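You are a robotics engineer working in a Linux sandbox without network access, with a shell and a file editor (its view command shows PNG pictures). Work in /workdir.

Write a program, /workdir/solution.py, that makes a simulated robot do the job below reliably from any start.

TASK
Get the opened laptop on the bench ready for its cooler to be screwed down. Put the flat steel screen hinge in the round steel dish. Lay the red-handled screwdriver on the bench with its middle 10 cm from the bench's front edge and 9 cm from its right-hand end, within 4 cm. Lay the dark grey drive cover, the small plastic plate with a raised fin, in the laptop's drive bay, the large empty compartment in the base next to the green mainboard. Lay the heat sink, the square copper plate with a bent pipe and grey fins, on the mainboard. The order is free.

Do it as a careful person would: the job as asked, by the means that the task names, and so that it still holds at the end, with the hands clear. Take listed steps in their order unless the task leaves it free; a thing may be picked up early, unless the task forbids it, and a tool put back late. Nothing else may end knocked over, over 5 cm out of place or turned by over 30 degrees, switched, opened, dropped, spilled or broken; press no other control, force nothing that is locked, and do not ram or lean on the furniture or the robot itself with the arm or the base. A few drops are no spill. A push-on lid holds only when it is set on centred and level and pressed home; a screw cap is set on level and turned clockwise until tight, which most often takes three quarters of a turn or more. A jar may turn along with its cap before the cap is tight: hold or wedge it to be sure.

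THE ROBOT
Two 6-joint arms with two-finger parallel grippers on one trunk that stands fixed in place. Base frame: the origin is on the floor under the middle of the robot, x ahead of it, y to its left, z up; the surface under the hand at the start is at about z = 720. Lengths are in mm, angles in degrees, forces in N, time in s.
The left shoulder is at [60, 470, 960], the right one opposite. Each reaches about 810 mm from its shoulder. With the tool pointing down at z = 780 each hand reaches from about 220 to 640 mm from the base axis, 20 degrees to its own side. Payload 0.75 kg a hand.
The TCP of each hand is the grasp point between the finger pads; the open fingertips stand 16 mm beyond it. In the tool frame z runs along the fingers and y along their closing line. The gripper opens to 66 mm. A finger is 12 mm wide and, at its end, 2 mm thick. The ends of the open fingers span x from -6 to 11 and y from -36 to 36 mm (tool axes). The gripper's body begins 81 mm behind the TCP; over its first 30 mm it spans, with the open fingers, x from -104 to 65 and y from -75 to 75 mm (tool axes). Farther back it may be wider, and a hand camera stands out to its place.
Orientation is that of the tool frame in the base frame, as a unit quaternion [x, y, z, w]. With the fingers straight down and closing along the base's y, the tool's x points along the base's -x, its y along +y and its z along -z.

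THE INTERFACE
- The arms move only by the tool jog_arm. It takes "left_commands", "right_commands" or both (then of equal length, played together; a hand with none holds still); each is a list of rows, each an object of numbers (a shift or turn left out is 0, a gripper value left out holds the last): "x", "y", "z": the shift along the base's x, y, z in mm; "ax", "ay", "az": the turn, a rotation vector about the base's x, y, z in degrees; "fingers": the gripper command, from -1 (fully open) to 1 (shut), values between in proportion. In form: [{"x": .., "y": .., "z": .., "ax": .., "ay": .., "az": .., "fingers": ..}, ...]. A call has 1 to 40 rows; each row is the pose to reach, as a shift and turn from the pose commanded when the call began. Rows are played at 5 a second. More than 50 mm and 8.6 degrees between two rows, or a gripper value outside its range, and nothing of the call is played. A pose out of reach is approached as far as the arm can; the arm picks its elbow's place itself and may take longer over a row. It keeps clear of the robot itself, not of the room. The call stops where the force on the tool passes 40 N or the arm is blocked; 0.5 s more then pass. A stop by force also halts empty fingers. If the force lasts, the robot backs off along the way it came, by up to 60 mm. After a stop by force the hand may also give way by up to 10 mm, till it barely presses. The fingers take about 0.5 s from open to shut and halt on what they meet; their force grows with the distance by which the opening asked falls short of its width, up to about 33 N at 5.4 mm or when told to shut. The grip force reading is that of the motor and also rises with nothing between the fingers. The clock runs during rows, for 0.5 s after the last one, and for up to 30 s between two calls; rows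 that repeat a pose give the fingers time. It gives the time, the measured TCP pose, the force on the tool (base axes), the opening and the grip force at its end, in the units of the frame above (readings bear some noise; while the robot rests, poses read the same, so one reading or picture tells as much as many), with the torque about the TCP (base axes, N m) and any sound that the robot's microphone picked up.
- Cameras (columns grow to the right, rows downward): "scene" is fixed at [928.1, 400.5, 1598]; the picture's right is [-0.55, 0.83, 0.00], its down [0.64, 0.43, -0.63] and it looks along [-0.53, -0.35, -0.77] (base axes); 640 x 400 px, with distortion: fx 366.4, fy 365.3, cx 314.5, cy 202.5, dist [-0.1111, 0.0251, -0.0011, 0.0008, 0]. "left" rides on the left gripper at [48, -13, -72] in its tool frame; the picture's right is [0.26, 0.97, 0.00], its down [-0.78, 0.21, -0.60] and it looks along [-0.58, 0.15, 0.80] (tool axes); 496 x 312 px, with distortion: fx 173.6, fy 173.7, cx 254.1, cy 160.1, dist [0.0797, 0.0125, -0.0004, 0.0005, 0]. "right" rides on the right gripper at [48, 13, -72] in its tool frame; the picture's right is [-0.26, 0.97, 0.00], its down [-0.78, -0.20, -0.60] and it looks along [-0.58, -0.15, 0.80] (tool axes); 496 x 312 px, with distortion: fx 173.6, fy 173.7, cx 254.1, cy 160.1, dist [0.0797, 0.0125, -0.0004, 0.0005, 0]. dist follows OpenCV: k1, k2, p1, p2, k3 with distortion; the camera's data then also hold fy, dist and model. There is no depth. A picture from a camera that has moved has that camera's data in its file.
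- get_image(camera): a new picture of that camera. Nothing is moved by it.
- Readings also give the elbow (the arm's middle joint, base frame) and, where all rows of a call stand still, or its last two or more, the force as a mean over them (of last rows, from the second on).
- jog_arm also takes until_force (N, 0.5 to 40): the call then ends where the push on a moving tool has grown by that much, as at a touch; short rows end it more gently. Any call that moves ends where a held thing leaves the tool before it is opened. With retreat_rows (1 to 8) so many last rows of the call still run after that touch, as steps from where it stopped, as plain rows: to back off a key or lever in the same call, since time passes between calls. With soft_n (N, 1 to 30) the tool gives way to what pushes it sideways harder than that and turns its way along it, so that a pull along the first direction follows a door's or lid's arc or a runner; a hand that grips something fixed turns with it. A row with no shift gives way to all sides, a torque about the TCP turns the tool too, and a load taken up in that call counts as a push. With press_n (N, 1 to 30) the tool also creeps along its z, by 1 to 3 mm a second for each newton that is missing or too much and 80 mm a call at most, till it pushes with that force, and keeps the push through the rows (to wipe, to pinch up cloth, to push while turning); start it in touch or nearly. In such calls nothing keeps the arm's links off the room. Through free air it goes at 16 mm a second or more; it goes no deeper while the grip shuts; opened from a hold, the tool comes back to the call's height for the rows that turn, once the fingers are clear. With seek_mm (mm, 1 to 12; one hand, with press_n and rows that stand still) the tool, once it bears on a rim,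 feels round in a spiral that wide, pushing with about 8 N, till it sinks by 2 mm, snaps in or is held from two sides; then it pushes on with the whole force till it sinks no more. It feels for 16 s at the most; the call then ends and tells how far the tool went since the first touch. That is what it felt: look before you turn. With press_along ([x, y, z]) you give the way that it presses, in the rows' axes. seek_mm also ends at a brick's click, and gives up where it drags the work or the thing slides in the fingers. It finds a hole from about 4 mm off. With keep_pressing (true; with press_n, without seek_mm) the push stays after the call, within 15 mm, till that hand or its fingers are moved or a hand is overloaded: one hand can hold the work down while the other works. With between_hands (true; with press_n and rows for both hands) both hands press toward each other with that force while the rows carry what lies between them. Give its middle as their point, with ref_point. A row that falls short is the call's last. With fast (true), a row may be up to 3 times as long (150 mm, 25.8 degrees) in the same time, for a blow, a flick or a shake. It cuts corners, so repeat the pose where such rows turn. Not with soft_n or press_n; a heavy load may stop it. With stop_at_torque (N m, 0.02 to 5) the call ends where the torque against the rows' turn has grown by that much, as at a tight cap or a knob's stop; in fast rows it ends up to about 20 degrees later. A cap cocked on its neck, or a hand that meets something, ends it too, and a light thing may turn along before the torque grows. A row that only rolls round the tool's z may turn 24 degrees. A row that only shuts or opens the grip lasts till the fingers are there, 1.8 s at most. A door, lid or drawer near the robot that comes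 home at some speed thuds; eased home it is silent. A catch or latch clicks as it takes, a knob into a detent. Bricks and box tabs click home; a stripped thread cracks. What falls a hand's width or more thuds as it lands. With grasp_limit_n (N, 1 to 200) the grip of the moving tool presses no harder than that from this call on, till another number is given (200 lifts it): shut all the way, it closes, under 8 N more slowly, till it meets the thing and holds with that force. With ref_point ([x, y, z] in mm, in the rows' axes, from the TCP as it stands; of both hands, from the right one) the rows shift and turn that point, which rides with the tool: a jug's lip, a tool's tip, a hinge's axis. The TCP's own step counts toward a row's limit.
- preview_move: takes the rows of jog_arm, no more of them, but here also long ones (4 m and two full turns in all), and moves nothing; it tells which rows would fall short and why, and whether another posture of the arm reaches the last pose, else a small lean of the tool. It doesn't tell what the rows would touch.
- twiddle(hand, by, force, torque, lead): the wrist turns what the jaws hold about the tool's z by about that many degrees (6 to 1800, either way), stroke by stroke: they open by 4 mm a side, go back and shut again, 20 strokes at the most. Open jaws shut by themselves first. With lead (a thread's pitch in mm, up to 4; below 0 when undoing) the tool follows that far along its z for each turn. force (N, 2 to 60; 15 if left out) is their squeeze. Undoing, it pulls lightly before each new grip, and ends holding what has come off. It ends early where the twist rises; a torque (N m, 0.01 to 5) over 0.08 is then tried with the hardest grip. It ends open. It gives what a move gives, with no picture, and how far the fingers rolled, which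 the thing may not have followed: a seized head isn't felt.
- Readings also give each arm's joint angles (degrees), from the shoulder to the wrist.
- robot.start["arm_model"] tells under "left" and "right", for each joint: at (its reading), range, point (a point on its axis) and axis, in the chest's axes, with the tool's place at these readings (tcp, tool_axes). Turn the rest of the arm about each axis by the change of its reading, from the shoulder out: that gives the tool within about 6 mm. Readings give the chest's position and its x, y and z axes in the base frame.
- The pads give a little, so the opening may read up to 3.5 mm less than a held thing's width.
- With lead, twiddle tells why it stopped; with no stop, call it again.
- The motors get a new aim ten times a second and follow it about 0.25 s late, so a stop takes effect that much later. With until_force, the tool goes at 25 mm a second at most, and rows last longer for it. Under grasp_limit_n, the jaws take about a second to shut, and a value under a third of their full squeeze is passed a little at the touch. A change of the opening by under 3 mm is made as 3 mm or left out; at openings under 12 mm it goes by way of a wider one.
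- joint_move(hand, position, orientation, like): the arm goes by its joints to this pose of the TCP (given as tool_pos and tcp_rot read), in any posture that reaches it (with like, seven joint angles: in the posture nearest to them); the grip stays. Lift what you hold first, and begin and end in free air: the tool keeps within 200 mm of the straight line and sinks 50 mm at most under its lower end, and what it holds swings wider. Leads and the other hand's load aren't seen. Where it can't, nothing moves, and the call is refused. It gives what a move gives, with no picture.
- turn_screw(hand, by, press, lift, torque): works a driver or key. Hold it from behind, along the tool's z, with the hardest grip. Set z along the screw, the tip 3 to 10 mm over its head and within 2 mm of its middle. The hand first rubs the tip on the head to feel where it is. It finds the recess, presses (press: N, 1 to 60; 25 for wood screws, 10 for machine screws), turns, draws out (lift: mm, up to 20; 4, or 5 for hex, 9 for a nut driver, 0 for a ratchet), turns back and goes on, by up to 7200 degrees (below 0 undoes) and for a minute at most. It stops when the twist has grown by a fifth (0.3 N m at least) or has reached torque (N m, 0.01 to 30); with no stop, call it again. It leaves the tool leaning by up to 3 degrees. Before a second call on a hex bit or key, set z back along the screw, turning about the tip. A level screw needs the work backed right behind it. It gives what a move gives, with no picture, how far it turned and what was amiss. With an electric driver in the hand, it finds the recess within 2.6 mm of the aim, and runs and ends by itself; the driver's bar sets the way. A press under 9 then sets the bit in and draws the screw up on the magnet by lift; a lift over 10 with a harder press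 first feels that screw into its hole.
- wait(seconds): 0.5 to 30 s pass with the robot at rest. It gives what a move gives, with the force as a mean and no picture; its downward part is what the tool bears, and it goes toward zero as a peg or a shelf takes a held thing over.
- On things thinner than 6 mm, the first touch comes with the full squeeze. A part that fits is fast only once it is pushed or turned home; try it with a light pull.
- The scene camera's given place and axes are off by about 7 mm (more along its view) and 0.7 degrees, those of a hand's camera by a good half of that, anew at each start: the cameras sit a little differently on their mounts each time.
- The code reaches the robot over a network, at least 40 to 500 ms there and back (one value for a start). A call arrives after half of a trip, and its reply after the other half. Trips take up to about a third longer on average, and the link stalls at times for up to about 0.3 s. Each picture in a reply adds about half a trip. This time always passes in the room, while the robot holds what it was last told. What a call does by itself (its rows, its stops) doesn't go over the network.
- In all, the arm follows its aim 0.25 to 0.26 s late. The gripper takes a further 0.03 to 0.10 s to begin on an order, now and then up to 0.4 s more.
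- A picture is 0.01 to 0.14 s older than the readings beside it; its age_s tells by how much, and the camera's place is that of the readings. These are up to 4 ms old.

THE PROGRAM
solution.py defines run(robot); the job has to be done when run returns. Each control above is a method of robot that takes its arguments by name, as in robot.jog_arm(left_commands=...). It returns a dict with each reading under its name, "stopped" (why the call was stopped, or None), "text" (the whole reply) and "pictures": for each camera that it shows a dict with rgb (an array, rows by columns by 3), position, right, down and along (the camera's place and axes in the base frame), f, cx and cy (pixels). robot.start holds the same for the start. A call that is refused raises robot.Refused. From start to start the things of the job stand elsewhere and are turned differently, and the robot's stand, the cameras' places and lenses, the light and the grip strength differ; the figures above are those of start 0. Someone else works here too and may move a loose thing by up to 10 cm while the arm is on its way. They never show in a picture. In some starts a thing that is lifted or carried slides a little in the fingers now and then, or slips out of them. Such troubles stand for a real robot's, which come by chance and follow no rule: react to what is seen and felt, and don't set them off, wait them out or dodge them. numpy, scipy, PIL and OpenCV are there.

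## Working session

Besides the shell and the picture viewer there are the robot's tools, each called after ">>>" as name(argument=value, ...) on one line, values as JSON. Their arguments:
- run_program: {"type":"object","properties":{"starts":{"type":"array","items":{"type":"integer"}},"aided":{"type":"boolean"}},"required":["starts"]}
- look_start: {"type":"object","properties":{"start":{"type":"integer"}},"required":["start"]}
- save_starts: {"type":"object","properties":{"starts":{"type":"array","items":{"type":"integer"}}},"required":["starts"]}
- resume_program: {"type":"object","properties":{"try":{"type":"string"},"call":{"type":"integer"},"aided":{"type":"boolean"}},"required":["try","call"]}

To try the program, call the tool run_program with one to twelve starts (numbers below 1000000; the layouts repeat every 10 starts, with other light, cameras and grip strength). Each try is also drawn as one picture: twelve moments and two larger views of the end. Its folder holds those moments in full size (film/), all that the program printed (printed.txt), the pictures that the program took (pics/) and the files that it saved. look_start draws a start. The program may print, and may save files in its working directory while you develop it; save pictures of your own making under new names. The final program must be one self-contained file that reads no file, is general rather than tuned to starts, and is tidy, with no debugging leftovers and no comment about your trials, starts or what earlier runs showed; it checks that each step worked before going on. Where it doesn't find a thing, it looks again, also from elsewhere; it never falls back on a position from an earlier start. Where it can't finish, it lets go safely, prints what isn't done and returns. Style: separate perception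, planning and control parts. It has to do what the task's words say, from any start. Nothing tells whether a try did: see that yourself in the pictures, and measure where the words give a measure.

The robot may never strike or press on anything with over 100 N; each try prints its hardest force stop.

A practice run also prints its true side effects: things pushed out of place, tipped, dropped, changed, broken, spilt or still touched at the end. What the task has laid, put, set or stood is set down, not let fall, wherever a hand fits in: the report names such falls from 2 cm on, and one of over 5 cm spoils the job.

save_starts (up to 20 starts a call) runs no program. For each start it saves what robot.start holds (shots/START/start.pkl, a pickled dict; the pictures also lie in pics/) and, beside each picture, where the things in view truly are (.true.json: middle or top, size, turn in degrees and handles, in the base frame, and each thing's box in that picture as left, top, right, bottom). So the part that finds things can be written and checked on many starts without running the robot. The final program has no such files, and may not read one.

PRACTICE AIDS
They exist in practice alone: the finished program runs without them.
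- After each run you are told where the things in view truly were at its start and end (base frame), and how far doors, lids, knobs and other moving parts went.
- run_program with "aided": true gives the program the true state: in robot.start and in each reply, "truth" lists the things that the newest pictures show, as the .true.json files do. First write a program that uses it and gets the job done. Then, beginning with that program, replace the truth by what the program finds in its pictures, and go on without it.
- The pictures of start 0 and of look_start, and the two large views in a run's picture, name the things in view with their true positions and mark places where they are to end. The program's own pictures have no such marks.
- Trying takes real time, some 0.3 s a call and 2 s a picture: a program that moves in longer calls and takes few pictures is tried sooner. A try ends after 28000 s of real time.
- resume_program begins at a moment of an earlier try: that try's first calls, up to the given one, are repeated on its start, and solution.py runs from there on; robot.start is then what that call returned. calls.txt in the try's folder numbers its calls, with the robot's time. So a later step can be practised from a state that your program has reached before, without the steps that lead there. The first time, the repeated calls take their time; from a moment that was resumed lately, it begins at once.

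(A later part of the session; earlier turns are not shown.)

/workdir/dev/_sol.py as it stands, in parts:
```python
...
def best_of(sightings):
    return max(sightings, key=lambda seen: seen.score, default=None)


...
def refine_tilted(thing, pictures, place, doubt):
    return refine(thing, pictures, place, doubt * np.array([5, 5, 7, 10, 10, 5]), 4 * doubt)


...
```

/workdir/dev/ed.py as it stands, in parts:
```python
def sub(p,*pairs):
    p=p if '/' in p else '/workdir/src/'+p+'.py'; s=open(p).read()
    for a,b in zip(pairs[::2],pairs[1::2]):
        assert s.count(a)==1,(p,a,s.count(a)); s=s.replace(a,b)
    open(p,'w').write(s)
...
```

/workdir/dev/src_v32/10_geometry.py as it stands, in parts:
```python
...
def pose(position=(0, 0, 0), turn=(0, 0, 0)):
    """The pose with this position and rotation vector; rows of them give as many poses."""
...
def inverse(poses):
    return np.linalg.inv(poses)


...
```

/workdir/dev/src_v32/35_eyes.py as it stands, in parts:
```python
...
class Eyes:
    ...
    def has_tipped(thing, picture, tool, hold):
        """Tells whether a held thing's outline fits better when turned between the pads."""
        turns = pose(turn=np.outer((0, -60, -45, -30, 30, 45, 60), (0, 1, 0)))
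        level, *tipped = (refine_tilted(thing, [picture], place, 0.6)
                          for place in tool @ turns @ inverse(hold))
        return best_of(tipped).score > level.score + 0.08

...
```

```bash
cd /workdir/src; cat 21_things* 20_shapes*; cat ../dev/x8.py; cat ../dev/dbg.py
```

```text
class Tint(NamedTuple):
    """How much each step across a part's outline counts, and the limits of its colour."""
    redder: float = 0.0
    darker: float = 0.0
    brighter: float = 0.0
    bluer: float = 0.0
    least_red: float = -9.0
    most_red: float = 9.0
    lightest: float = -9.0
    darkest: float = 9.0
    least_blue: float = -30.0
    most_blue: float = 30.0


RED, COPPER = Tint(redder=0.7, least_red=0.6), Tint(redder=2, brighter=0.7, least_red=0.25)
DARK, GREY = Tint(darker=1), Tint(redder=1, darker=1.5, lightest=0.3)
NEUTRAL = Tint(least_red=-0.4, most_red=0.6, darkest=2.6, least_blue=-2.8, most_blue=1.5)
STEEL = Tint(darker=2, brighter=2, least_red=-0.4, darkest=2)
PLASTIC = NEUTRAL._replace(darker=1.3, bluer=0.9, lightest=0.2, darkest=3.5,
                           least_blue=-0.5, most_blue=1.8)
PALE_LEAF = NEUTRAL._replace(darker=1.2, brighter=1.2, bluer=-1.2, least_blue=-1.4, most_blue=0.7)
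WARM_LEAF = NEUTRAL._replace(brighter=0.8, bluer=-1.2, most_blue=-0.5)
BARREL = NEUTRAL._replace(darker=1, bluer=-0.8, lightest=0.6, darkest=9, least_blue=-5, most_blue=0)


@dataclass
class Part:
    """A convex body, its tint, and how much its outline counts."""
    corners: np.ndarray
    tint: Tint
    weight: float = 1.0


@dataclass
class Grip:
    """Where the fingertips go in a thing's frame, the tool's yaw, and the thing's width there.

    On letting go the fingers open by the gap on each side. Finesse tells how badly the grip
    bears a tool that is rolled or twisted.
    """
    point: tuple
    yaw: float
    width: float
    gap: float = FINGER_GAP
    is_round: bool = False
    finesse: float = 1.0
    cost: float = 0.0

    @property
    def loose(self):
        return self.width + 2 * self.gap


@dataclass(eq=False)
class Thing:
    """Parts in a frame that lies under the thing's middle, and what helps to find them.

    Luck is what a match of the outline gains by chance among the laptop's parts. Grain is the step
    of a search, which tries tilts up to the steepest, and a hand's camera looks from the viewing
    distance. The window is a patch that shows where its outlines overlap, as a floor does through a
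    rim. The face is a grid of points of one even tone. The underside is a second look.
    """
    name: str
    parts: list
    grips: tuple = ()
    luck: float = 0.0
    grain: float = 3.0
    viewing: float = 220.0
    steepest: int = 30
    window: tuple = ()
    face: np.ndarray = None
    underside: "Thing" = None
    is_round: bool = False

    @property
    def looks(self):
        return (self, self.underside) if self.underside else (self,)

    @cached_property
    def corners(self):
        return np.vstack([part.corners for part in self.parts])

    def bodies(self, place):
        return [transform(place, part.corners) for part in self.parts]

    @cached_property
    def block(self):
        low, high = self.corners.min(0), self.corners.max(0)
        if self.is_round:
            return Block(pose((low + high) / 2), (0, 0, high[2]), high[0])
        return Block(pose((low + high) / 2), tuple(high - low))


def hinge():
    warm_leaf = ([(32.7, 15), (21.7, -22.4), (10.8, -12.7), (13.6, 1.2), (17.6, 6.5), (27.3, 14.4)],
                 [(17.6, 6.5), (13.6, 1.2), (4.8, 3.8), (5.8, 7.3)])
    pale_leaf = ([(-0.1, 21.8), (-0.1, 11.3), (-12.9, 9.6), (-19.5, 16.5), (-13.9, 21.8)],
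                 [(-12.9, 9.6), (-14.8, -1.8), (-25.8, -1.8), (-27.9, 8.5), (-19.5, 16.5)],
                 [(-19.5, 16.5), (-21, 8.5), (-32.9, 8.5), (-32.9, 16.5)])
    parts = [Part(rod((2.8, 22.2, 3.6), (2.8, 12, 3.6), 3.1), BARREL, 4),
             Part(rod((2.8, 12, 3.6), (2.8, 4.1, 3.6), 1.8), PALE_LEAF),
             *(Part(prism(piece, 0.5, 1.7), WARM_LEAF) for piece in warm_leaf),
             *(Part(prism(piece, 0.5, 1.7), PALE_LEAF) for piece in pale_leaf)]
    # Along the barrel, or across it where a wall is in the way.
    grips = Grip((2, 13.1, 2), 0, 18.3, finesse=3), Grip((2.8, 17, 1), 90, 6.2, finesse=3, cost=12)
    thing = Thing("hinge", parts, grips, luck=0.08, grain=1.5, viewing=175, steepest=70)
    over = pose((5.6, 0, 7.2), (0, 180, 0))
    turned = [replace(part, corners=transform(over, part.corners)) for part in parts]
    return replace(thing, underside=replace(thing, parts=turned))


def drive_cover():
    foot, flange = rectangle(-8.8, -31, 81.3, 3), rectangle(6, -28.3, 88, 8.5)
    parts = [Part(prism(rectangle(-8.8, 0, 81.3, 65), 0, 2.5), PLASTIC),
             Part(np.vstack([at_height(foot, 0), prism(flange, 23, 26)]), PLASTIC)]
    face = plane_grid(pose((-9, 0, 2.5)), 35, 25, 5)
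    grips = tuple(Grip((x, -28.3, 11), 0, 8.5, cost=cost)
                  for x, cost in ((-3, 0), (-33, 20), (22, 20)))
    return Thing("drive cover", parts, grips, face=face)


def heat_sink():
    bends = at_height([(-9, -34), (21, -33.5), (34, -31), (42, -25.5), (46.5, -15), (48.5, 3)], 3.5)
    parts = [Part(prism(rectangle(-31.5, -34.5, 45, 45), 0, 5), COPPER),
             Part(prism(rectangle(49, 30, 28, 54), 0, 12), GREY)]
    parts += [Part(rod(start, end, 3.2), COPPER) for start, end in zip(bends, bends[1:])]
    grips = (Grip((49, 14, 1.5), 90, 28), Grip((-22, -34.5, -1), 0, 45, cost=15),
             Grip((15, -33.5, -1), 0, 6.4, is_round=True, cost=15))
    return Thing("heat sink", parts, grips)


def screwdriver():
    sections = [(0.5, 6), (6, 7.5), (18, 5.3), (32, 9.3), (66, 9.3), (73, 5)]
    parts = [Part(rod((x0, 0, 9.3), (x1, 0, 9.3), r0, r1), RED)
             for (x0, r0), (x1, r1) in zip(sections, sections[1:])]
    parts.append(Part(rod((-72, 0, 8), (0.5, 0, 9), 2), DARK))
    grips = tuple(Grip((x, 0, 0.5), 0, width, gap=5, is_round=True, cost=cost)
                  for x, width, cost in ((40, 18, 0), (60, 18, 8), (12, 13, 15), (-25, 4, 35)))
    return Thing("screwdriver", parts, grips)


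DISH_FLOOR = 14.5


def screw_dish():
    def ring(radius, z):
        return at_height(circle(radius, 36), z)

    bowl = Part(np.vstack([ring(52, 0), ring(65, DISH_FLOOR), ring(74.5, 42)]), STEEL)
    window = [Part(ring(62.5, DISH_FLOOR), STEEL), Part(ring(70, 42), STEEL)]
    grips = tuple(Grip((x, y, 31), np.degrees(np.arctan2(y, x)) + 90, 5) for x, y in circle(71, 12))
    return Thing("dish", [bowl], grips, viewing=250, window=window, is_round=True)


HINGE, COVER, SINK = hinge(), drive_cover(), heat_sink()
SCREWDRIVER, DISH = screwdriver(), screw_dish()

# A finger in the tool's frame, with y counted from its pad.
FINGER = np.array([(-2.3, 0, 16), (-2.3, 2.7, 16), (7.3, 0, 16), (7.3, 2.7, 16), (-29.3, 7.5, -58),
                   (-17.3, 34.8, -58), (24.3, 7.5, -58), (22.3, 34.8, -58)])
KNUCKLE = rod((21.9, 6.6, -51.4), (21.9, 47.8, -51.4), 7)
FINGERTIP = np.array([2.5, 0, 16])
FULL_OPENING = 66.0


def both_fingers(part, opening):
    return [(part + (0, opening / 2, 0)) * (1, side, 1) for side in (-1, 1)]


# Balls that cover the hand: the middle in the tool's frame, the radius, and the finger it rides on.
HAND_BALLS = np.array([
    (2.5, 2, 11, 5.5, 1), (1.5, 5, 0, 9, 1), (1, 9, -14, 13, 1), (0, 14, -32, 19, 1),
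    (-2, 22, -55, 27, 1), (-1, 20, -87, 33, 0), (-14, 55, -90, 23, 0), (12, 55, -90, 23, 0),
    (50, 13, -80, 21, 0), (-60, 0, -115, 32, 0), (-92, 0, -115, 32, 0), (0, 0, -125, 36, 0),
    (0, 0, -165, 36, 0), (0, 0, -205, 40, 0)])
HAND_BALLS = np.unique(np.vstack([HAND_BALLS, HAND_BALLS * (1, -1, 1, 1, -1)]), axis=0)


# ======================================================================================
# Shapes of the things
# ======================================================================================

# The laptop's frame lies on the bench under the middle of its base, x towards the screen.
LAPTOP_BASE = Block(pose((0, 0, 12)), (251, 340, 24))
LAPTOP_LID = Block(pose((190, 0, 110), (0, 34, 0)), (14, 344, 228))
BAY = Block(pose((-18, 98, 13)), (96, 116, 20))
START_BUTTON = Block(pose((55, -19, 18)), (14, 14, 8))
BOARD_Z, BAY_Z = 15.5, 3.0
BOARD_OUTLINE = np.array([
    (68, 61), (64.2, -30), (57, -87.5), (47.5, -95), (43.5, -107.5), (47.5, -121.2), (57.5, -128),
    (58.2, -148.2), (25, -149.5), (24.5, -163), (14, -163), (14, -153), (-105, -153), (-105, -163),
    (-121, -163), (-121, -54), (-56.2, -50.8), (-39.5, -31.2), (-38, 29), (30.5, 29.5), (32, 40),
    (41.2, 42), (43, 61)])
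SOCKET_OUTLINE = np.array([
    (4.7, -88), (4.7, -140), (-4.7, -140), (-8.8, -134.2), (-26.5, -134.2), (-30.5, -140),
    (-40, -140), (-40, -88), (-30.5, -88), (-26.5, -94.2), (-8.8, -94.2), (-4.7, -88)])
SOCKET_WINDOW = (-17.9, -113.9, 22.2, 24.5)
STEEL_STRIP = (90, 50.6, 42, 161)
# Landmarks: x, y and height above the board, and for the dark patches their size.
DARK_PATCHES = np.array([
    (38.6, -9.7, 0.2, 12, 12), (3.5, 8, 0.3, 14.5, 14), (-23.8, -11.9, 0.5, 6, 20),
    (-25.6, -38.5, 0.3, 6, 6), (-40.7, -58, 0.2, 7, 18), (20.5, -30, 0.2, 6.5, 5),
    (46.7, -66.1, 0, 6, 6), (36.7, -138, -0.5, 7, 7), (50.8, -142.3, -0.7, 5.5, 5.5),
    (-44.4, -132.1, 0, 8, 6), (-77.7, -70, 0.3, 8.5, 9), (-95.4, -139.9, 0, 10, 9),
    (56.4, 32.2, 0.3, 6, 6), (91.2, 121.5, 1.3, 9.5, 10), (104.8, 67.8, 0.6, 3.5, 8.5),
    (73.9, 56.5, 0.7, 2.5, 7.5)])
COPPER_RINGS = np.array([
    (49.4, 50.2, 0.2), (-50.7, -84, -0.2), (-113.9, -59.9, 0.1), (-111.6, -155.8, -0.6)])
SCREW_BOSSES = np.array([
    (38.2, 163.3, -1.2), (48.4, 105.5, -1.8), (-110.2, 147.2, -0.6), (-110, 82.1, -1.1),
    (-114.2, 24.2, -1.6)])
SOCKET_HOLES = np.array([
    (-0.2, -88, 0.7), (-0.2, -139.9, 0.4), (-35.5, -88, 0.8), (-35.5, -140, 0.4)])

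# The bench's frame lies at its front right corner; behind its front strip it is not free.
BENCH_FIXTURES = (Block(pose((381, 16, 90)), (40, 40, 180)),
                  Block(pose((383, 881, 90)), (40, 40, 180)),
                  Block(pose((545, 745, 35)), (310, 290, 70)))
ROBOT_SLAB = Block(pose((0, 0, 813)), (370, 1220, 42))



# ---- dev only: the hinge is let fall near the laptop's wall or the dish, a few times
NDROP=[3]; RNG=np.random.default_rng()
_carry=Job.carry
def carry(self,plan,goal):
    r=self.room
    if plan.thing is not HINGE or not NDROP[0]: return _carry(self,plan,goal)
    NDROP[0]-=1; dish=r.places[DISH][:3,3]; start=(r.laptop@pose((-86,-125,0)))[:3,3]; arm=self.arms[plan.hand]
    for _ in range(3000):
        p=start+RNG.uniform(0,1.0)*(dish-start)+np.r_[RNG.normal(0,15,2),0]
        h=flat_pose(*p[:2],yaw_of(self.held(plan))*0.5+RNG.normal(-10,20)); c=transform(h,HINGE.corners)
        wall=LAPTOP_BASE.on(r.laptop).beside(c).min(); near=norm(c[:,:2]-dish[:2]).min()
        if near>62 and wall>-4 and (wall<18 or near<85) and r.inside_edges(h[:3,3])>50: break
    self.go_to(plan.hand,raised(h@plan.hold,62),plan)
    arm.send([arm.command]*4,arm.opening+14); arm.send([arm.command]*3,0)
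    say('DROP',f'wall {wall:.0f} near {near:.0f}'); raise Trouble('dropped on purpose')
Job.carry=carry
_init=Job.__init__
def init(self,robot):
    _init(self,robot); self.tasks=self.tasks[:3]
Job.__init__=init; Job.ATTEMPTS=8


# ---- dev only
import pickle, time, traceback
np.set_printoptions(suppress=True, precision=1, linewidth=200)
LOG=[]; EV=[]; TRUTH={}; JOB=[]; VERBOSE=False
TN={'hinge':'steel screen hinge','drive cover':'grey drive cover','heat sink':'copper heat sink','screwdriver':'red screwdriver','dish':'screw dish'}
class Proxy:
    def __init__(s,r): s._r=r; s.start=r.start; LOG.append(dict(r.start))
    def __getattr__(s,name):
        f=getattr(s._r,name)
        if not callable(f) or isinstance(f,type): return f
        def g(**kw):
            if JOB: LOG[-1]['state']=snapshot(JOB[0])
            rep=f(**kw); d=dict(rep); d['call']=(name,kw); LOG.append(d)
            for t in d.get('truth') or []: TRUTH[t['name']]=(len(LOG)-1,t)
            return rep
        return g
def snapshot(j):
    c=j.eyes.calibration; r=j.room
    return copy.deepcopy(dict(errors=c.errors,mounts=c.mounts,claptop=c.laptop,scene=j.eyes.scene_laptop,laptop=r.laptop,bench=r.bench,home=r.dish_home,
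        places={t.name:p for t,p in r.places.items()},lead={h:a.lead for h,a in j.arms.items()},parked=j.parked,command={h:a.command for h,a in j.arms.items()},
        readings={k:v for k,v in j.link.readings.items() if k not in ('pictures','truth','text','arm_model')}))
def restore(j,s):
    c=j.eyes.calibration; r=j.room
    c.errors,c.mounts,c.laptop,j.eyes.scene_laptop,r.laptop,r.bench=(s[k] for k in ('errors','mounts','claptop','scene','laptop','bench'))
    r.places={t:s['places'][t.name] for t in (HINGE,COVER,SINK,SCREWDRIVER,DISH) if t.name in s['places']}
    for h in HANDS: j.arms[h].lead=s['lead'][h]; j.planners[h].field_of_view=j.eyes.field_of_view(h)
    r.dish_home=s.get('home'); j.parked=s['parked']; j.link.readings=s['readings']
    for h,a in j.arms.items(): a.command=s['command'][h] if 'command' in s else a.readings+a.lead-a.sag_and_play(a.readings)[0]
def tr(thing):
    i,t=TRUTH.get(TN[thing.name],(None,None))
    if t is None: return ''
    return f" T{'' if i==len(LOG)-1 else '(old)'} {np.array(t['centre'])} y{t['yaw']+(90 if thing is HINGE else 0):.0f} t{t['tilt']} z{t['foot_top_z'][0]}"
SAID=[]
def say(*a): SAID.append(' '.join(map(str,(f'[{len(LOG)-1}]',*a))))
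_print=print
def print(*a): say('PRINT',*a); _print(*a)
def fp(p): return 'None' if p is None else f'{p[:3,3]} y{yaw_of(p):.0f} t{tilt_of(p):.0f}'
def ev(kind,**k):
    if 'picture' in k:
        p=k.pop('picture'); k.update(frame=p.frame,hand=p.hand,joints=p.joints,pic=p.index,clear=np.packbits(p.clear>0.5))
    EV.append(dict(kind=kind,call=len(LOG)-1,**k))
def wrap_method(cls,name,after):
    f=getattr(cls,name)
    def g(self,*a,**k):
        r=f(self,*a,**k); after(self,r,*a,**k); return r
    setattr(cls,name,g)
wrap_method(Job,'__init__',lambda self,r,*a: JOB.append(self))
def _hp(self,r,*a): r.index=len(LOG)-1
wrap_method(Eyes,'hand_picture',_hp); wrap_method(Eyes,'scene_picture',_hp)
LAST=[]
wrap_method(Eyes,'candidates',lambda self,r,*a: LAST.extend(r))
wrap_method(Eyes,'recheck',lambda self,r,*a: LAST.append(r))
def _cand(self,thing,picture,centre,reach,place,word):
    best=[s for s in LAST if place is not None and s.place is place][:1]; rest=sorted([s for s in LAST if place is None or apart(s.place,place)>10 or abs(yaw_of(inverse(s.place)@place))>20],key=lambda s:-s.score); LAST.clear()
    ev('cand',thing=thing.name,picture=picture,centre=centre,reach=reach,found=[(s.place,s.quality,s.share) for s in best+rest],result=place,laptop=self.room.laptop,places={t.name:p for t,p in self.room.places.items()})
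    say(word,thing.name,(fp(place)+f' q{best[0].quality:.2f} s{best[0].share:.2f}') if best else 'NONE',f'next q{rest[0].quality:.2f} s{rest[0].share:.2f}' if rest else '',tr(thing))
wrap_method(Eyes,'find',lambda self,r,thing,picture,centre,reach=130: _cand(self,thing,picture,centre,reach,r,'find'))
wrap_method(Eyes,'guesses',lambda self,r,thing,picture,*a: _cand(self,thing,picture[-1],None,0,r[0] if r else None,'guess'))
def _askew(r,thing,pictures,centre,reach,coarse):
    for n,p in enumerate(pictures): ev('askew',thing=thing.name,picture=p,n=n+1,centre=centre,reach=reach,coarse=coarse,look=r and thing.looks.index(r.look),found=[(r.place,r.quality,r.share)] if r else [])
    say('askew',thing.name,reach,(fp(r.place)+f' q{r.quality:.2f} s{r.share:.2f} look{thing.looks.index(r.look)}') if r else 'NONE',tr(thing))
wrap_method(Eyes,'askew_sighting',lambda self,r,*a: _askew(r,*a))
def _gone(self,r,thing,picture,slack):
    s=LAST[-1]; LAST.clear(); ev('gone',thing=thing.name,picture=picture,found=[(s.place,s.quality,s.share)]); say('gone?',thing.name,r,f'q{s.quality:.2f} s{s.share:.2f} d{apart(s.place,self.room.places[thing]):.0f}',tr(thing))
wrap_method(Eyes,'is_gone',_gone)
_tipped=Eyes.has_tipped
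def _ht(thing,picture,tool,hold):
    t0=time.process_time(); r=_tipped(thing,picture,tool,hold); t1=time.process_time()
    ev('tipped',thing=thing.name,picture=picture,tool=tool,hold=hold,found=[(tool@inverse(hold),0,0)]); say('tipped?',thing.name,r,f'{t1-t0:.1f}s',tr(thing)); return r
Eyes.has_tipped=staticmethod(_ht)
def _fb(self,r,pictures,others):
    for p in pictures: ev('bench',picture=p,laptop=self.room.laptop)
    T={t['name']:t for t in LOG[0].get('truth') or []}
    c=self.calibration
    say('bench',len(pictures),r and fp(self.room.bench),'laptop',fp(self.room.laptop),'T',T and T['opened laptop']['centre'],[(c.mount(h)-c.given_mounts[h])[:3,3] for h in HANDS],[c.errors[h][6:9] for h in HANDS])
wrap_method(Eyes,'find_bench',_fb)
def _cal(self,r,pictures):
    if not r: say('no board',pictures[-1].hand,len(pictures))
wrap_method(Eyes,'calibrate',_cal)
def _plan(self,r,task,place):
    z=r.hold[:3,2]; say('plan',task.thing.name,r.hand,f'w{r.grip.width}',f'cost {r.cost:.1f} lean {np.degrees(np.arcsin(-r.reach[2,0])):.0f} roll {np.degrees(np.arcsin(r.reach[2,1])):.0f} goal',fp(inverse(self.room.laptop)@r.goal))
    self.thing=task.thing; self.hand=r.hand
wrap_method(Job,'plan',_plan)
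def note(self,what,plan,target):
    a=self.arms[plan.hand]; miss=a.miss(target)
    say(what,f'open {a.opening} miss {miss} f {self.link.readings[plan.hand+"_contact_force"]}'); ev(what,thing=plan.thing.name,opening=a.opening,laptop=self.room.laptop,miss=miss)
def _lower(self,r,target): say('lowered',f'open {self.opening} miss {self.miss(target)} f {self.link.readings[self.hand+"_contact_force"]}')
wrap_method(Arm,'lower',_lower)
wrap_method(Arm,'set_fingers',lambda self,r,o: say('fingers',round(o),self.opening))
wrap_method(Job,'drag',lambda self,r,plan: note(self,'dragged',plan,plan.goal@plan.hold))
_follow=Arm.follow
def follow(self,path,*a,**k):
    q0=self.joints; l0=self.lead
    try: _follow(self,path,*a,**k)
    finally:
        if VERBOSE: say('  f',self.hand[0],'aim',transform(self.chain.forward(path[-1]),FINGERTIP),'miss',self.miss(self.chain.forward(path[-1])),'f',self.link.readings[self.hand+'_contact_force'])
        ev('follow',hand=self.hand,q0=q0,lead=l0,path=path,q1=self.joints,force=self.link.readings[self.hand+'_contact_force'])
Arm.follow=follow
_run=run
def run(robot):
    t0=time.process_time()
    try: _run(Proxy(robot))
    except Exception: traceback.print_exc(); print(traceback.format_exc())
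    finally:
        print('calls',len(LOG),'pics',sum('pictures' in d and bool(d['pictures']) for d in LOG),'cpu',round(time.process_time()-t0))
        pickle.dump((LOG,EV),open('log.pkl','wb')); open('dbg.txt','w').write('\n'.join(SAID)+'\n')
```

```bash
cd /workdir; ls runs | tail -8; cat dev/q.sh; grep -n -A200 'DROP' runs/042*256*/dbg.txt | cut -c1-190 | head -90
```

```text
039_start1019
040_start1019
041_start250
041_start251
042_start253
042_start254
042_start256
042_start259
#!/bin/bash
# short report of a run: q.sh 030
for d in /workdir/runs/$1_*; do echo "== $(basename $d)"; grep "PRINT\|gone? [a-z ]* True\|NONE" $d/dbg.txt | cut -c1-${2:-130}; done
30:[94] DROP wall 4 near 68
31-[95] fingers 36 36.0
32-[96] PRINT hinge: dropped on purpose
33-[104] askew hinge 130 [434.2 -54.2 731. ] y173 t30 q0.50 s0.99 look1  T [429. -57. 733.] y176 t153 z717.0
34-[111] askew hinge 45 [434.6 -54.6 731.3] y173 t30 q0.52 s0.97 look1  T [429. -57. 733.] y176 t153 z717.0
35-[113] find dish [ 379.6 -138.3  720. ] y0 t0 q0.77 s0.84   T [ 379. -138.  741.] y1 t0 z720.0
36-[115] plan hinge right w18.3 cost 61.5 lean 0 roll 0 goal [-122.7 -259.5   14.5] y180 t0
37-[117] find hinge NONE next q0.44 s1.00  T [429. -57. 733.] y176 t153 z717.0
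38-[119] find hinge NONE next q0.48 s0.52  T [429. -57. 733.] y176 t153 z717.0
39-[121] find hinge [434.5 -54.3 731.4] y172 t30 q0.66 s1.00   T [429. -57. 733.] y176 t153 z717.0
40-[121] plan hinge right w18.3 cost 58.5 lean 0 roll 0 goal [-122.7 -259.5   14.5] y180 t0
41-[123] find hinge [435.2 -55.3 731. ] y173 t30 q0.45 s1.00   T [429. -57. 733.] y176 t153 z717.0
42-[125] gone? hinge True q0.38 s0.89 d2  T [429. -57. 733.] y176 t153 z717.0
43-[126] fingers 44 43.9
44-[127] PRINT hinge: the hinge has been moved
45-[134] askew hinge 130 [533.6 -49.3 736.8] y-43 t63 q0.45 s0.64 look1  T [429. -57. 733.] y176 t153 z717.0
46-[136] find hinge NONE next q0.47 s0.43  T [429. -57. 733.] y176 t153 z717.0
47-[138] find hinge NONE next q0.51 s0.67  T [429. -57. 733.] y176 t153 z717.0
48-[140] guess hinge NONE next q0.51 s0.51  T [429. -57. 733.] y176 t153 z717.0
49-[142] find hinge NONE next q0.45 s0.54  T [429. -57. 733.] y176 t153 z717.0
50-[144] find hinge NONE next q0.38 s1.00  T [429. -57. 733.] y176 t153 z717.0
51-[146] find hinge NONE next q0.62 s0.50  T [429. -57. 733.] y176 t153 z717.0
52-[148] find hinge NONE next q0.37 s0.55  T [429. -57. 733.] y176 t153 z717.0
53-[150] find hinge NONE next q0.46 s0.83  T [429. -57. 733.] y176 t153 z717.0
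54-[152] find hinge NONE next q0.38 s1.00  T [429. -57. 733.] y176 t153 z717.0
55-[155] find hinge NONE next q0.55 s0.37  T [429. -57. 733.] y176 t153 z717.0
56-[157] find hinge NONE next q0.92 s0.23  T [429. -57. 733.] y176 t153 z717.0
57-[159] find hinge NONE   T [429. -57. 733.] y176 t153 z717.0
58-[161] find hinge NONE next q0.36 s0.33  T [429. -57. 733.] y176 t153 z717.0
59-[163] find hinge NONE   T [429. -57. 733.] y176 t153 z717.0
60-[165] find hinge NONE next q0.57 s0.45  T [429. -57. 733.] y176 t153 z717.0
61-[165] PRINT hinge: the hinge is not found
62-[169] find screwdriver [ 423.6 -291.5  720. ] y-94 t0 q0.68 s1.00   T [ 423. -293.  728.] y-94 t30 z715.0
63-[171] find dish [ 390.3 -131.7  720. ] y0 t0 q0.68 s0.89   T [ 389. -134.  741.] y6 t0 z720.0
64-[178] askew hinge 130 [433.  -55.3 733. ] y173 t23 q0.42 s0.93 look1  T [429. -57. 733.] y176 t153 z717.0
65-[180] find hinge NONE next q0.68 s0.36  T [429. -57. 733.] y176 t153 z717.0
66-[182] find hinge NONE next q0.54 s0.48  T [429. -57. 733.] y176 t153 z717.0
67-[184] guess hinge NONE next q0.53 s0.51  T [429. -57. 733.] y176 t153 z717.0
68-[186] find hinge NONE next q0.67 s0.35  T [429. -57. 733.] y176 t153 z717.0
69-[188] find hinge NONE next q0.43 s0.66  T [429. -57. 733.] y176 t153 z717.0
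70-[190] find hinge NONE next q0.46 s0.80  T [429. -57. 733.] y176 t153 z717.0
71-[192] find hinge NONE next q0.47 s0.58  T [429. -57. 733.] y176 t153 z717.0
72-[194] find hinge NONE next q0.63 s0.27  T [429. -57. 733.] y176 t153 z717.0
73-[196] find hinge NONE next q0.35 s1.00  T [429. -57. 733.] y176 t153 z717.0
74-[199] find hinge NONE next q0.57 s0.37  T [429. -57. 733.] y176 t153 z717.0
75-[201] find hinge NONE next q0.93 s0.21  T [429. -57. 733.] y176 t153 z717.0
76-[203] find hinge NONE   T [429. -57. 733.] y176 t153 z717.0
77-[205] find hinge NONE next q0.36 s0.34  T [429. -57. 733.] y176 t153 z717.0
78-[207] find hinge NONE next q0.40 s0.26  T [429. -57. 733.] y176 t153 z717.0
79-[209] find hinge [743.1 776.4 720. ] y-35 t0 q0.70 s0.67 next q0.62 s0.43  T [429. -57. 733.] y176 t153 z717.0
80-[212] find dish [ 390.5 -131.9  720. ] y0 t0 q0.70 s0.81 next q0.36 s0.64  T [ 389. -134.  741.] y6 t0 z720.0
81-[212] PRINT hinge: no hand can move the hinge
82-[219] askew hinge 130 [737.9 816.2 727.1] y-116 t40 q0.53 s0.55 look1  T [429. -57. 733.] y176 t153 z717.0
83-[225] askew hinge 45 [743.3 788.5 738.3] y4 t52 q0.44 s0.59 look1  T [429. -57. 733.] y176 t153 z717.0
84-[227] find hinge NONE next q0.31 s1.00  T [429. -57. 733.] y176 t153 z717.0
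85-[229] find hinge NONE next q0.33 s0.99  T [429. -57. 733.] y176 t153 z717.0
86-[231] guess hinge NONE next q0.52 s0.53  T [429. -57. 733.] y176 t153 z717.0
87-[233] find hinge NONE next q0.55 s0.73  T [429. -57. 733.] y176 t153 z717.0
88-[235] find hinge NONE next q0.45 s0.59  T [429. -57. 733.] y176 t153 z717.0
89-[237] find hinge NONE   T [429. -57. 733.] y176 t153 z717.0
90-[239] find hinge NONE next q0.57 s0.21  T [429. -57. 733.] y176 t153 z717.0
91-[241] find hinge NONE next q0.48 s0.54  T [429. -57. 733.] y176 t153 z717.0
92-[243] find hinge NONE next q0.38 s1.00  T [429. -57. 733.] y176 t153 z717.0
93-[245] find hinge NONE next q0.43 s0.95  T [429. -57. 733.] y176 t153 z717.0
94-[247] find hinge NONE next q0.48 s0.62  T [429. -57. 733.] y176 t153 z717.0
95-[250] find hinge NONE next q0.50 s0.52  T [429. -57. 733.] y176 t153 z717.0
96-[252] find hinge NONE next q0.40 s0.64  T [429. -57. 733.] y176 t153 z717.0
97-[254] find hinge NONE next q0.61 s0.33  T [429. -57. 733.] y176 t153 z717.0
98-[256] find hinge NONE next q0.39 s0.67  T [429. -57. 733.] y176 t153 z717.0
99-[256] PRINT hinge: the hinge is not found
100-[257] PRINT Not done: the hinge is not in the dish.
101-[257] PRINT calls 258 pics 111 cpu 342
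```

```bash
cd /workdir/src; cat 32_outline* 60_arm*
```

```text
# ======================================================================================
# Perception: things by their outlines
# ======================================================================================

UNSEEN = 0.15  # the contrast that a search takes for granted where an outline is not in view


class Outline:
    """Points on a thing's outline as seen from the eye, in its own frame; thin parts weigh less."""

    def __init__(self, thing, eye, spacing):
        view = self.view_axes(eye, thing.corners.mean(0))

        def flat(points):
            local = (points - eye) @ view
            return local[:, :2] / local[:, 2:]

        rows = []
        for parts, overlap in ((thing.parts, False), (thing.window, True)):
            hulls = [part.corners[convex_order(flat(part.corners))] for part in parts]
            for hull, part in zip(hulls, parts):
                points, normals = self.along_edges(hull, eye, spacing)
                shown = np.ones(len(points), bool)
                for other in hulls:
                    if other is not hull:
                        shown &= inside(flat(other), flat(points + 0.8 * normals)) == overlap
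                depth = -np.einsum("pck,pk->pc", part.corners - points[:, None], normals).min(1) / 2
                tints, weights = np.tile(part.tint, (len(points), 1)), np.clip(depth / 6, 0.3, 1)
                rows.append(np.c_[points, normals, tints, depth, weights * part.weight][shown])
        rows = np.vstack(rows)
        self.points, self.normals, self.tints, self.depth = np.hsplit(rows[:, :-1], [3, 6, -1])
        self.weights = rows[:, -1]
        self.thing, self.spacing, self.distance = thing, spacing, norm(eye)

    @property
    def full_weight(self):
        """What the whole outline should weigh; seen edge-on, a thing shows only a share of it."""
        return max(self.weights.sum(), 0.8 * weight_from_above(self.thing) / self.spacing)

    @staticmethod
    def view_axes(eye, middle):
        along = (middle - eye) / norm(middle - eye)
        right = np.cross(np.eye(3)[np.argmin(np.abs(along))], along)
        right /= norm(right)
        return np.transpose([right, np.cross(along, right), along])

    @staticmethod
    def along_edges(hull, eye, spacing):
        """Evenly spread points on a closed line, and their outward normals across the view."""
        edges = np.roll(hull, -1, 0) - hull
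        normals = np.cross(edges, hull - eye)
        lengths = norm(normals) / norm(hull - eye)
        marks = np.arange(spacing / 2, lengths.sum(), spacing)
        edge = np.searchsorted(np.cumsum(lengths), marks)
        share = 1 - (np.cumsum(lengths)[edge] - marks) / lengths[edge]
        points = hull[edge] + share[:, None] * edges[edge]
        return points, normals[edge] / norm(normals[edge])[:, None]

    def inner(self, gap):
        return self.points - np.minimum(gap, self.depth) * self.normals

    def contrast(self, picture, places, gap):
        """For each pose, the sum of the contrasts across the outline and the points in view."""
        gap = max(gap, 1.1 * self.distance / picture.focal[0])
        (inner, inner_seen), (outer, outer_seen) = (
            picture.sample(transform(places, side), picture.tints)
            for side in (self.inner(gap), self.points + gap * self.normals))
        seen = (inner_seen & outer_seen) * self.weights
        return (tint_contrast(inner, outer, self.tints.T) * seen).sum(-1), seen.sum(-1)


@cache
def weight_from_above(thing):
    return Outline(thing, np.array([0, 0, 400.0]), 1.0).weights.sum()


def tint_contrast(inner, outer, tint):
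    """How well the colours on both sides of an outline bear out a tint: up to 1."""
    tint = Tint(*np.float32(tint))
    redder, darker, bluer = np.moveaxis(inner - outer, -1, 0)
    steps = [np.where(weight != 0, weight * step, -0.5)
             for weight, step in zip(tint, (redder, darker, -darker, bluer))]
    redness, darkness, blueness = np.moveaxis(inner, -1, 0)
    # Glare makes red and yellow things pale.
    glare = np.maximum(-darkness, 0)
    within = ((redness + glare > tint.least_red) & (redness < tint.most_red)
              & (darkness > tint.lightest) & (darkness < tint.darkest)
              & (blueness > tint.least_blue) & (blueness - 1.5 * glare < tint.most_blue))
    return np.where(within, np.tanh(np.max(steps, 0)), -0.2)


def inside(polygon, points):
    """Which points lie in an anticlockwise convex polygon."""
    edges, offsets = np.roll(polygon, -1, 0) - polygon, points[:, None] - polygon
    return (edges[:, 0] * offsets[..., 1] > edges[:, 1] * offsets[..., 0]).all(1)


@dataclass
class Sighting:
    """A pose, the mean contrast along its outline there, and the share of that which is in view."""
    look: Thing
    place: np.ndarray
    quality: float
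    share: float

    @property
    def score(self):
        return self.quality * self.share + 0.3 * (1 - self.share)

    def counts(self, strictness=1.0):
        return self.score > strictness * 0.52 and self.share > min(strictness, 1) ** 4 * 0.6


def ranked(sightings):
    return sorted(sightings, key=lambda seen: -seen.score)


def best_of(sightings):
    return max(sightings, key=lambda seen: seen.score, default=None)


def refine(thing, pictures, place, spread, spacing=2.5, pull=0.002):
    """The best pose near the given one; spread is the doubt along and about the thing's axes."""
    def match(places, guess, gap):
        outlines = [Outline(thing, transform(inverse(guess), picture.frame[:3, 3]), spacing)
                    for picture in pictures]
        sums, counts = np.sum([outline.contrast(picture, places, gap)
                               for outline, picture in zip(outlines, pictures)], 0)
        total = sum(outline.full_weight for outline in outlines)
        return Sighting(thing, guess, sums / np.maximum(counts, 1), counts / total)

    random = np.random.default_rng(0)
    spread = np.asarray(spread, float)
    mean, shape, guess = np.zeros(6), np.eye(6), place
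    for gap in spread[:3].max() * 0.62 ** np.arange(8):
        draws = mean + random.normal(size=(140, 6)) @ shape.T * (spread > 0)
        scores = match(place @ pose(*np.hsplit(draws * spread, 2)), guess, gap).score
        best = draws[np.argsort(pull * (draws ** 2).sum(1) - scores)[:14]]
        scatter = 0.8 * (best - mean).T @ (best - mean) / len(best)
        shape = np.linalg.cholesky(scatter + 0.15 * shape @ shape.T)
        mean = best.mean(0)
        guess = place @ pose(*np.split(mean * spread, 2))
    sighting = match(guess, guess, 1.0)
    if thing.face is not None:
        face = transform(guess, thing.face)
        sighting.quality -= np.mean([unevenness(picture, face) for picture in pictures])
    return sighting


def refine_flat(thing, picture, place):
    spread = (thing.grain, thing.grain, 0, 0, 0, 0 if thing.is_round else 4)
    return refine(thing, [picture], place, spread)


def refine_tilted(thing, pictures, place, doubt):
    return refine(thing, pictures, place, doubt * np.array([5, 5, 7, 10, 10, 5]), 4 * doubt)


def unevenness(picture, grid):
    """The share of a grid's points that differ in tone from their neighbours, beyond a few."""
    tints, seen = picture.sample(grid, picture.tints)
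    steps = [np.diff(np.where(seen, tints[..., 1], np.nan), axis=axis).ravel() for axis in (0, 1)]
    steps = np.abs(np.concatenate(steps))
    return max((steps > 0.35).sum() / (np.isfinite(steps).sum() + 1) - 0.1, 0)


def match_maps(thing, picture, area, turns):
    """For each turn of a thing, the contrast along its outline at each point of a level area."""
    step, gap = thing.grain, 1.3 * thing.grain
    margin = int(1.3 * norm(thing.corners).max() / step)
    rows, columns = area.shape[:2]
    middle = area.mean((0, 1))
    eye = picture.frame[:3, 3] - middle

    @cache
    def layer(height):
        halves = (np.array([rows, columns]) / 2 + margin) * step
        grid = plane_grid(raised(pose(middle), height), *halves, step)
        return grid, *picture.sample(grid, picture.tints)

    @cache
    def edges(height, tint, direction):
        grid, inner, inner_seen = layer(height)
        beside = grid + at_height(circle(2 * gap, 12)[direction], 0)
        outer, outer_seen = picture.sample(beside, picture.tints)
        contrast = tint_contrast(inner, outer, tint)
        return np.where(inner_seen & outer_seen, contrast, UNSEEN).astype(np.float32)

    @cache
    def outline_from(*direction):
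        return Outline(thing, np.multiply(direction, norm(eye) / norm(direction)), 2.2 * step)

    maps = np.zeros((len(turns), rows, columns), np.float32)
    for scores, turn in zip(maps, turns):
        outline = outline_from(*np.round(4 * eye @ turn[:3, :3] / norm(eye)))
        points, normals = transform(turn, outline.inner(gap)), transform(turn, outline.normals)
        heights = 20 * np.round(points[:, 2:] / 20)
        points += (heights - points[:, 2:]) * eye / eye[2]
        offsets = np.clip(np.round(points / step).astype(int) + margin, 0, 2 * margin)
        directions = np.round(np.arctan2(normals[:, 1], normals[:, 0]) * 6 / np.pi).astype(int) % 12
        marks = offsets, heights, outline.tints, directions, outline.weights
        for (row, column, _), (height,), tint, direction, weight in zip(
                *(values.tolist() for values in marks)):
            contrast = edges(height, tuple(tint), direction)
            cv2.scaleAdd(contrast[row:row + rows, column:column + columns], weight, scores, scores)
        scores += UNSEEN * (outline.full_weight - outline.weights.sum())
        scores /= outline.full_weight
    return maps


def best_places(maps, points, turns, count):
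    """The poses with the highest scores that differ in place or turn."""
    places = []
    while len(places) < count and maps.max() > 0.2:
        index, row, column = best = np.unravel_index(np.argmax(maps), maps.shape)
        places.append(shifted(turns[index], points(*best)))
        similar = norm(turn_of(turns @ turns[index].T)) < 40
        maps[similar, max(row - 10, 0):row + 11, max(column - 10, 0):column + 11] = -np.inf
    return places


def search_flat(thing, picture, area, allowed):
    """The likeliest poses of a thing that lies flat on the allowed points of the area."""
    turns = yaw_turns(360 if thing.is_round else 7.5)
    maps = np.where(allowed, match_maps(thing, picture, area, turns), -np.inf)
    return best_places(maps, lambda _, row, column: area[row, column], turns, 3)


def search_tilted(thing, pictures, area):
    """The likeliest poses, by all these views, of a thing that lies anyhow near the area."""
    rings = [circle(angle, angle // 4 + 1) for angle in range(0, thing.steepest, 22)]
    tilts = pose(turn=at_height(np.vstack(rings), 0))
    turns = (tilts[:, None] @ yaw_turns(12)).reshape(-1, 4, 4)
    views = [match_maps(thing, picture, area, turns) for picture in pictures]
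    promising = np.argsort(sum(maps.max((1, 2)) for maps in views))[-250:]
    turns = turns[promising]
    views = [(maps[promising], picture.frame[:3, 3] - area[0, 0])
             for maps, picture in zip(views, pictures)]

    def seen_on_area(maps, eye, rise):
        for axis, size in enumerate(area.shape[:2]):
            foot = eye[axis] / thing.grain
            indices = foot + (np.arange(size) - foot) * eye[2] / (eye[2] - rise)
            maps = maps.take(indices.round().astype(int), axis + 1, mode="clip")
        return maps

    best, rises = np.zeros_like(views[0][0]), np.zeros(views[0][0].shape, np.int8)
    lowest = area[0, 0, 2] + transform(turns, thing.corners)[..., 2].min(1)
    for rise in range(-16, 21, 4):
        scores = sum(seen_on_area(*view, rise) for view in views) / len(views)
        scores[lowest + rise < BENCH_Z - 8] = 0
        rises[scores > best] = rise
        best = np.maximum(best, scores)
    return best_places(best, lambda *index: area[index[1:]] + (0, 0, rises[index]), turns, 4)


# ======================================================================================
# Control
# ======================================================================================

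class Link:
    """The robot's calls, with its newest readings."""

    def __init__(self, robot):
        self.robot, self.start, self.readings = robot, robot.start, robot.start

    def call(self, name, **arguments):
        try:
            reply = getattr(self.robot, name)(**arguments)
        except self.robot.Refused as refusal:
            raise Trouble(f"{name} was refused: {refusal}") from refusal
        if "left_tool_pos" in reply:
            self.readings = reply
        return reply

    def tool(self, hand):
        frame = pose(self.readings[hand + "_tool_pos"])
        frame[:3, :3] = Rotation.from_quat(self.readings[hand + "_tcp_rot"]).as_matrix()
        return frame

    def joints(self, hand):
        return np.array(self.readings[hand + "_joint angles"])[Chain.MOVING]

    def opening(self, hand):
        return self.readings[hand + "_gripper_width"]


class Arm:
    """Moves one hand to true poses; each joint's command leads by its sag and its play."""

    PLAY = np.array([0.15, 0.45, 0.45, 0.15, 0.24, 0.2])
    PLAY_PER_LEVER = np.array([0, 0.0011, 0, 0, 0, 0])
    SAG_PER_LEVER = 0.0024
    STILL = np.array([0.04, 0.05, 0.06, 0.12, 0.12, 0.3])
    LEAST_REVERSAL = np.array([0, 0.5, 1.5, 0, 0, 0])
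    LONG_TRAVEL = 0.8

    def __init__(self, link, hand, calibration):
        self.link, self.hand, self.calibration = link, hand, calibration
        self.chain = calibration.chains[hand]
        self.rest = self.chain.posture(tool_down((240, self.chain.points[0, 1], 1000)))[0][0]
        self.lead = np.zeros(6)
        self.command = self.readings - self.sag_and_play(self.readings)[0]

    @property
    def readings(self):
        return self.link.joints(self.hand)

    @property
    def joints(self):
        return self.readings + self.calibration.offsets(self.hand)

    @property
    def tool(self):
        return self.chain.forward(self.joints)

    @property
    def opening(self):
        return self.link.opening(self.hand)

    @property
    def is_empty(self):
        return self.opening < 0.4

    @property
    def push(self):
        return self.link.readings[self.hand + "_contact_force"][2]

    def miss(self, target):
        """Where the fingertips are, from where they would be at this pose."""
        return transform(self.tool, FINGERTIP) - transform(target, FINGERTIP)

    def sag_and_play(self, joints):
        tools, points, axes = self.chain.links(joints)
        hand = tools[0, :3, 3] - 100 * tools[0, :3, 2]
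        levers = (np.cross(hand - points[0], (0, 0, -1)) * axes[0]).sum(1)
        return self.SAG_PER_LEVER * levers, self.PLAY + self.PLAY_PER_LEVER * np.abs(levers)

    def send(self, commands, opening):
        """Plays commanded postures as rows of one call."""
        commands = [self.command, *commands]
        tools = self.chain.forward(commands)
        sizes = np.maximum(norm(np.diff(tools[:, :3, 3], axis=0)) / 48,
                           norm(turn_of(tools[1:] @ inverse(tools[:-1]))) / 8.3)
        legs = zip(commands, commands[1:], sizes.astype(int) + 2)
        targets = self.chain.forward(np.vstack([np.linspace(*leg)[1:] for leg in legs]))
        changes = np.hstack([targets[:, :3, 3] - tools[0, :3, 3],
                             turn_of(targets @ inverse(tools[0]))])
        rows = [dict(zip(("x", "y", "z", "ax", "ay", "az"), change)) for change in changes.tolist()]
        if opening is not None:
            for row in rows:
                row["fingers"] = float(np.clip(1 - 2 * opening / FULL_OPENING, -1, 1))
        reply = self.link.call("jog_arm", **{self.hand + "_commands": rows})
        if reply["stopped"]:
            self.command, self.lead = self.readings, np.zeros(6)
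            raise Trouble(f"the {self.hand} hand {reply['stopped']}")
        self.command = commands[-1]

    def follow(self, path, opening=None):
        """Goes through a path of true postures."""
        offsets = self.calibration.offsets(self.hand)
        for part in np.array_split(path - offsets, (len(path) - 1) // 24 + 1):
            last, lead, travel, commands = self.readings, self.lead, np.zeros(6), []
            bias = self.command - (last + lead - self.sag_and_play(last)[0])
            for joints in part:
                sag, play = self.sag_and_play(joints)
                steps = np.where(np.abs(joints - last) > self.STILL, joints - last, 0)
                last, travel = last + steps, np.where(steps * travel < 0, 0, travel) + steps
                anew = (steps != 0) & ((steps * lead <= 0) | (np.abs(travel) > self.LONG_TRAVEL))
                lead = np.where(anew, play * np.sign(steps), lead)
                commands.append(last + lead - sag + bias)
            self.send(commands, opening)
            # A joint that came some way has taken up its play; the others show it by their miss.
            lag = last - self.readings
            self.lead = lead + np.where(np.abs(travel) > self.LONG_TRAVEL, 0, lag)

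    def move(self, target, step=15.0, opening=None):
        """Goes along a straight line to a pose that is near.

        Shoulder and elbow jump when they turn back, so the wrist does such small steps for them.
        """
        start = self.joints
        end = self.chain.solve(target, start)[0][0]
        free = ((end - start) * self.lead >= 0) | (np.abs(end - start) >= self.LEAST_REVERSAL)
        path = self.chain.line(start, end, step)
        if not free.all():
            ends, misses = self.chain.solve(target, start, free, lever=30)
            path = np.linspace(start, ends[0] if misses[0] < 1.2 else end, len(path) + 1)[1:]
        self.follow(path, opening)

    def lower(self, target):
        """Goes down to a pose in short steps, till it is there or bears on something."""
        bearing = np.clip(self.push, 4, 9) + 5
        for _ in range(16):
            height = self.miss(target)[2]
            if height < 2.3 or self.push > bearing:
                break
            self.move(raised(target, max(height - 5, min(height - 1.5, 3))))

    def set_fingers(self, opening):
        """Opens or shuts the fingers while the joints go slack, so that the hand stops pushing."""
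        self.send([self.command - self.lead] * 5, opening)
        self.lead = np.zeros(6)
```

```bash
cd /workdir/dev; cp -r ../src src_v33a; cat ed.py; python3 - <<'E'
from ed import *
sub('35_eyes.py','''        turns = pose(turn=np.outer((0, -60, -45, -30, 30, 45, 60), (0, 1, 0)))
        level, *tipped = (refine_tilted(thing, [picture], place, 0.6)
                          for place in tool @ turns @ inverse(hold))
''','''        turns = pose(turn=np.outer((0, -60, -45, -30, 30, 45, 60), (0, 1, 0)))
        level, *tipped = (best_of(refine_tilted(look, [picture], place, 0.6) for look in thing.looks)
                          for place in tool @ turns @ inverse(hold))
''')
E
grep -n "def heights\|def beside\|def distance" -A12 ../src/10_geometry.py | head -60
```

```text
def sub(p,*pairs):
    p=p if '/' in p else '/workdir/src/'+p+'.py'; s=open(p).read()
    for a,b in zip(pairs[::2],pairs[1::2]):
        assert s.count(a)==1,(p,a,s.count(a)); s=s.replace(a,b)
    open(p,'w').write(s)
def between(p,a,b,new):
    """replaces from the start of a up to the start of b (None: the end)"""
    p=p if '/' in p else '/workdir/src/'+p+'.py'; s=open(p).read()
    assert s.count(a)==1,(p,a,s.count(a)); i=s.index(a); j=len(s) if b is None else s.index(b,i+1)
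    open(p,'w').write(s[:i]+new+s[j:])
220:    def beside(self, points):
221-        """The distance from the sides alone; below zero over, under or in the block."""
222-        local = transform(inverse(self.frame), points)
223-        beyond = np.abs(local[..., :2]) - np.divide(self.size[:2], 2)
224-        return norm(np.maximum(beyond, 0)) + np.minimum(beyond.max(-1), 0) - self.rounding
225-
226:    def distance(self, points, hollow=False):
227-        """The distance from the block; if it is hollow, from its thin side walls."""
228-        flat = np.abs(self.beside(points)) if hollow else self.beside(points)
229-        up = np.abs((points - self.frame[:3, 3]) @ self.frame[:3, 2]) - self.size[2] / 2
230-        depth = np.minimum(np.maximum(flat, up), 0)
231-        return np.hypot(np.maximum(flat, 0), np.maximum(up, 0)) + depth
232-
233-Traceback (most recent call last):
  File "<stdin>", line 2, in <module>
  File "/workdir/dev/ed.py", line 2, in sub
    p=p if '/' in p else '/workdir/src/'+p+'.py'; s=open(p).read()
                                                    ~~~~^^^
FileNotFoundError: [Errno 2] No such file or directory: '/workdir/src/35_eyes.py.py'
```

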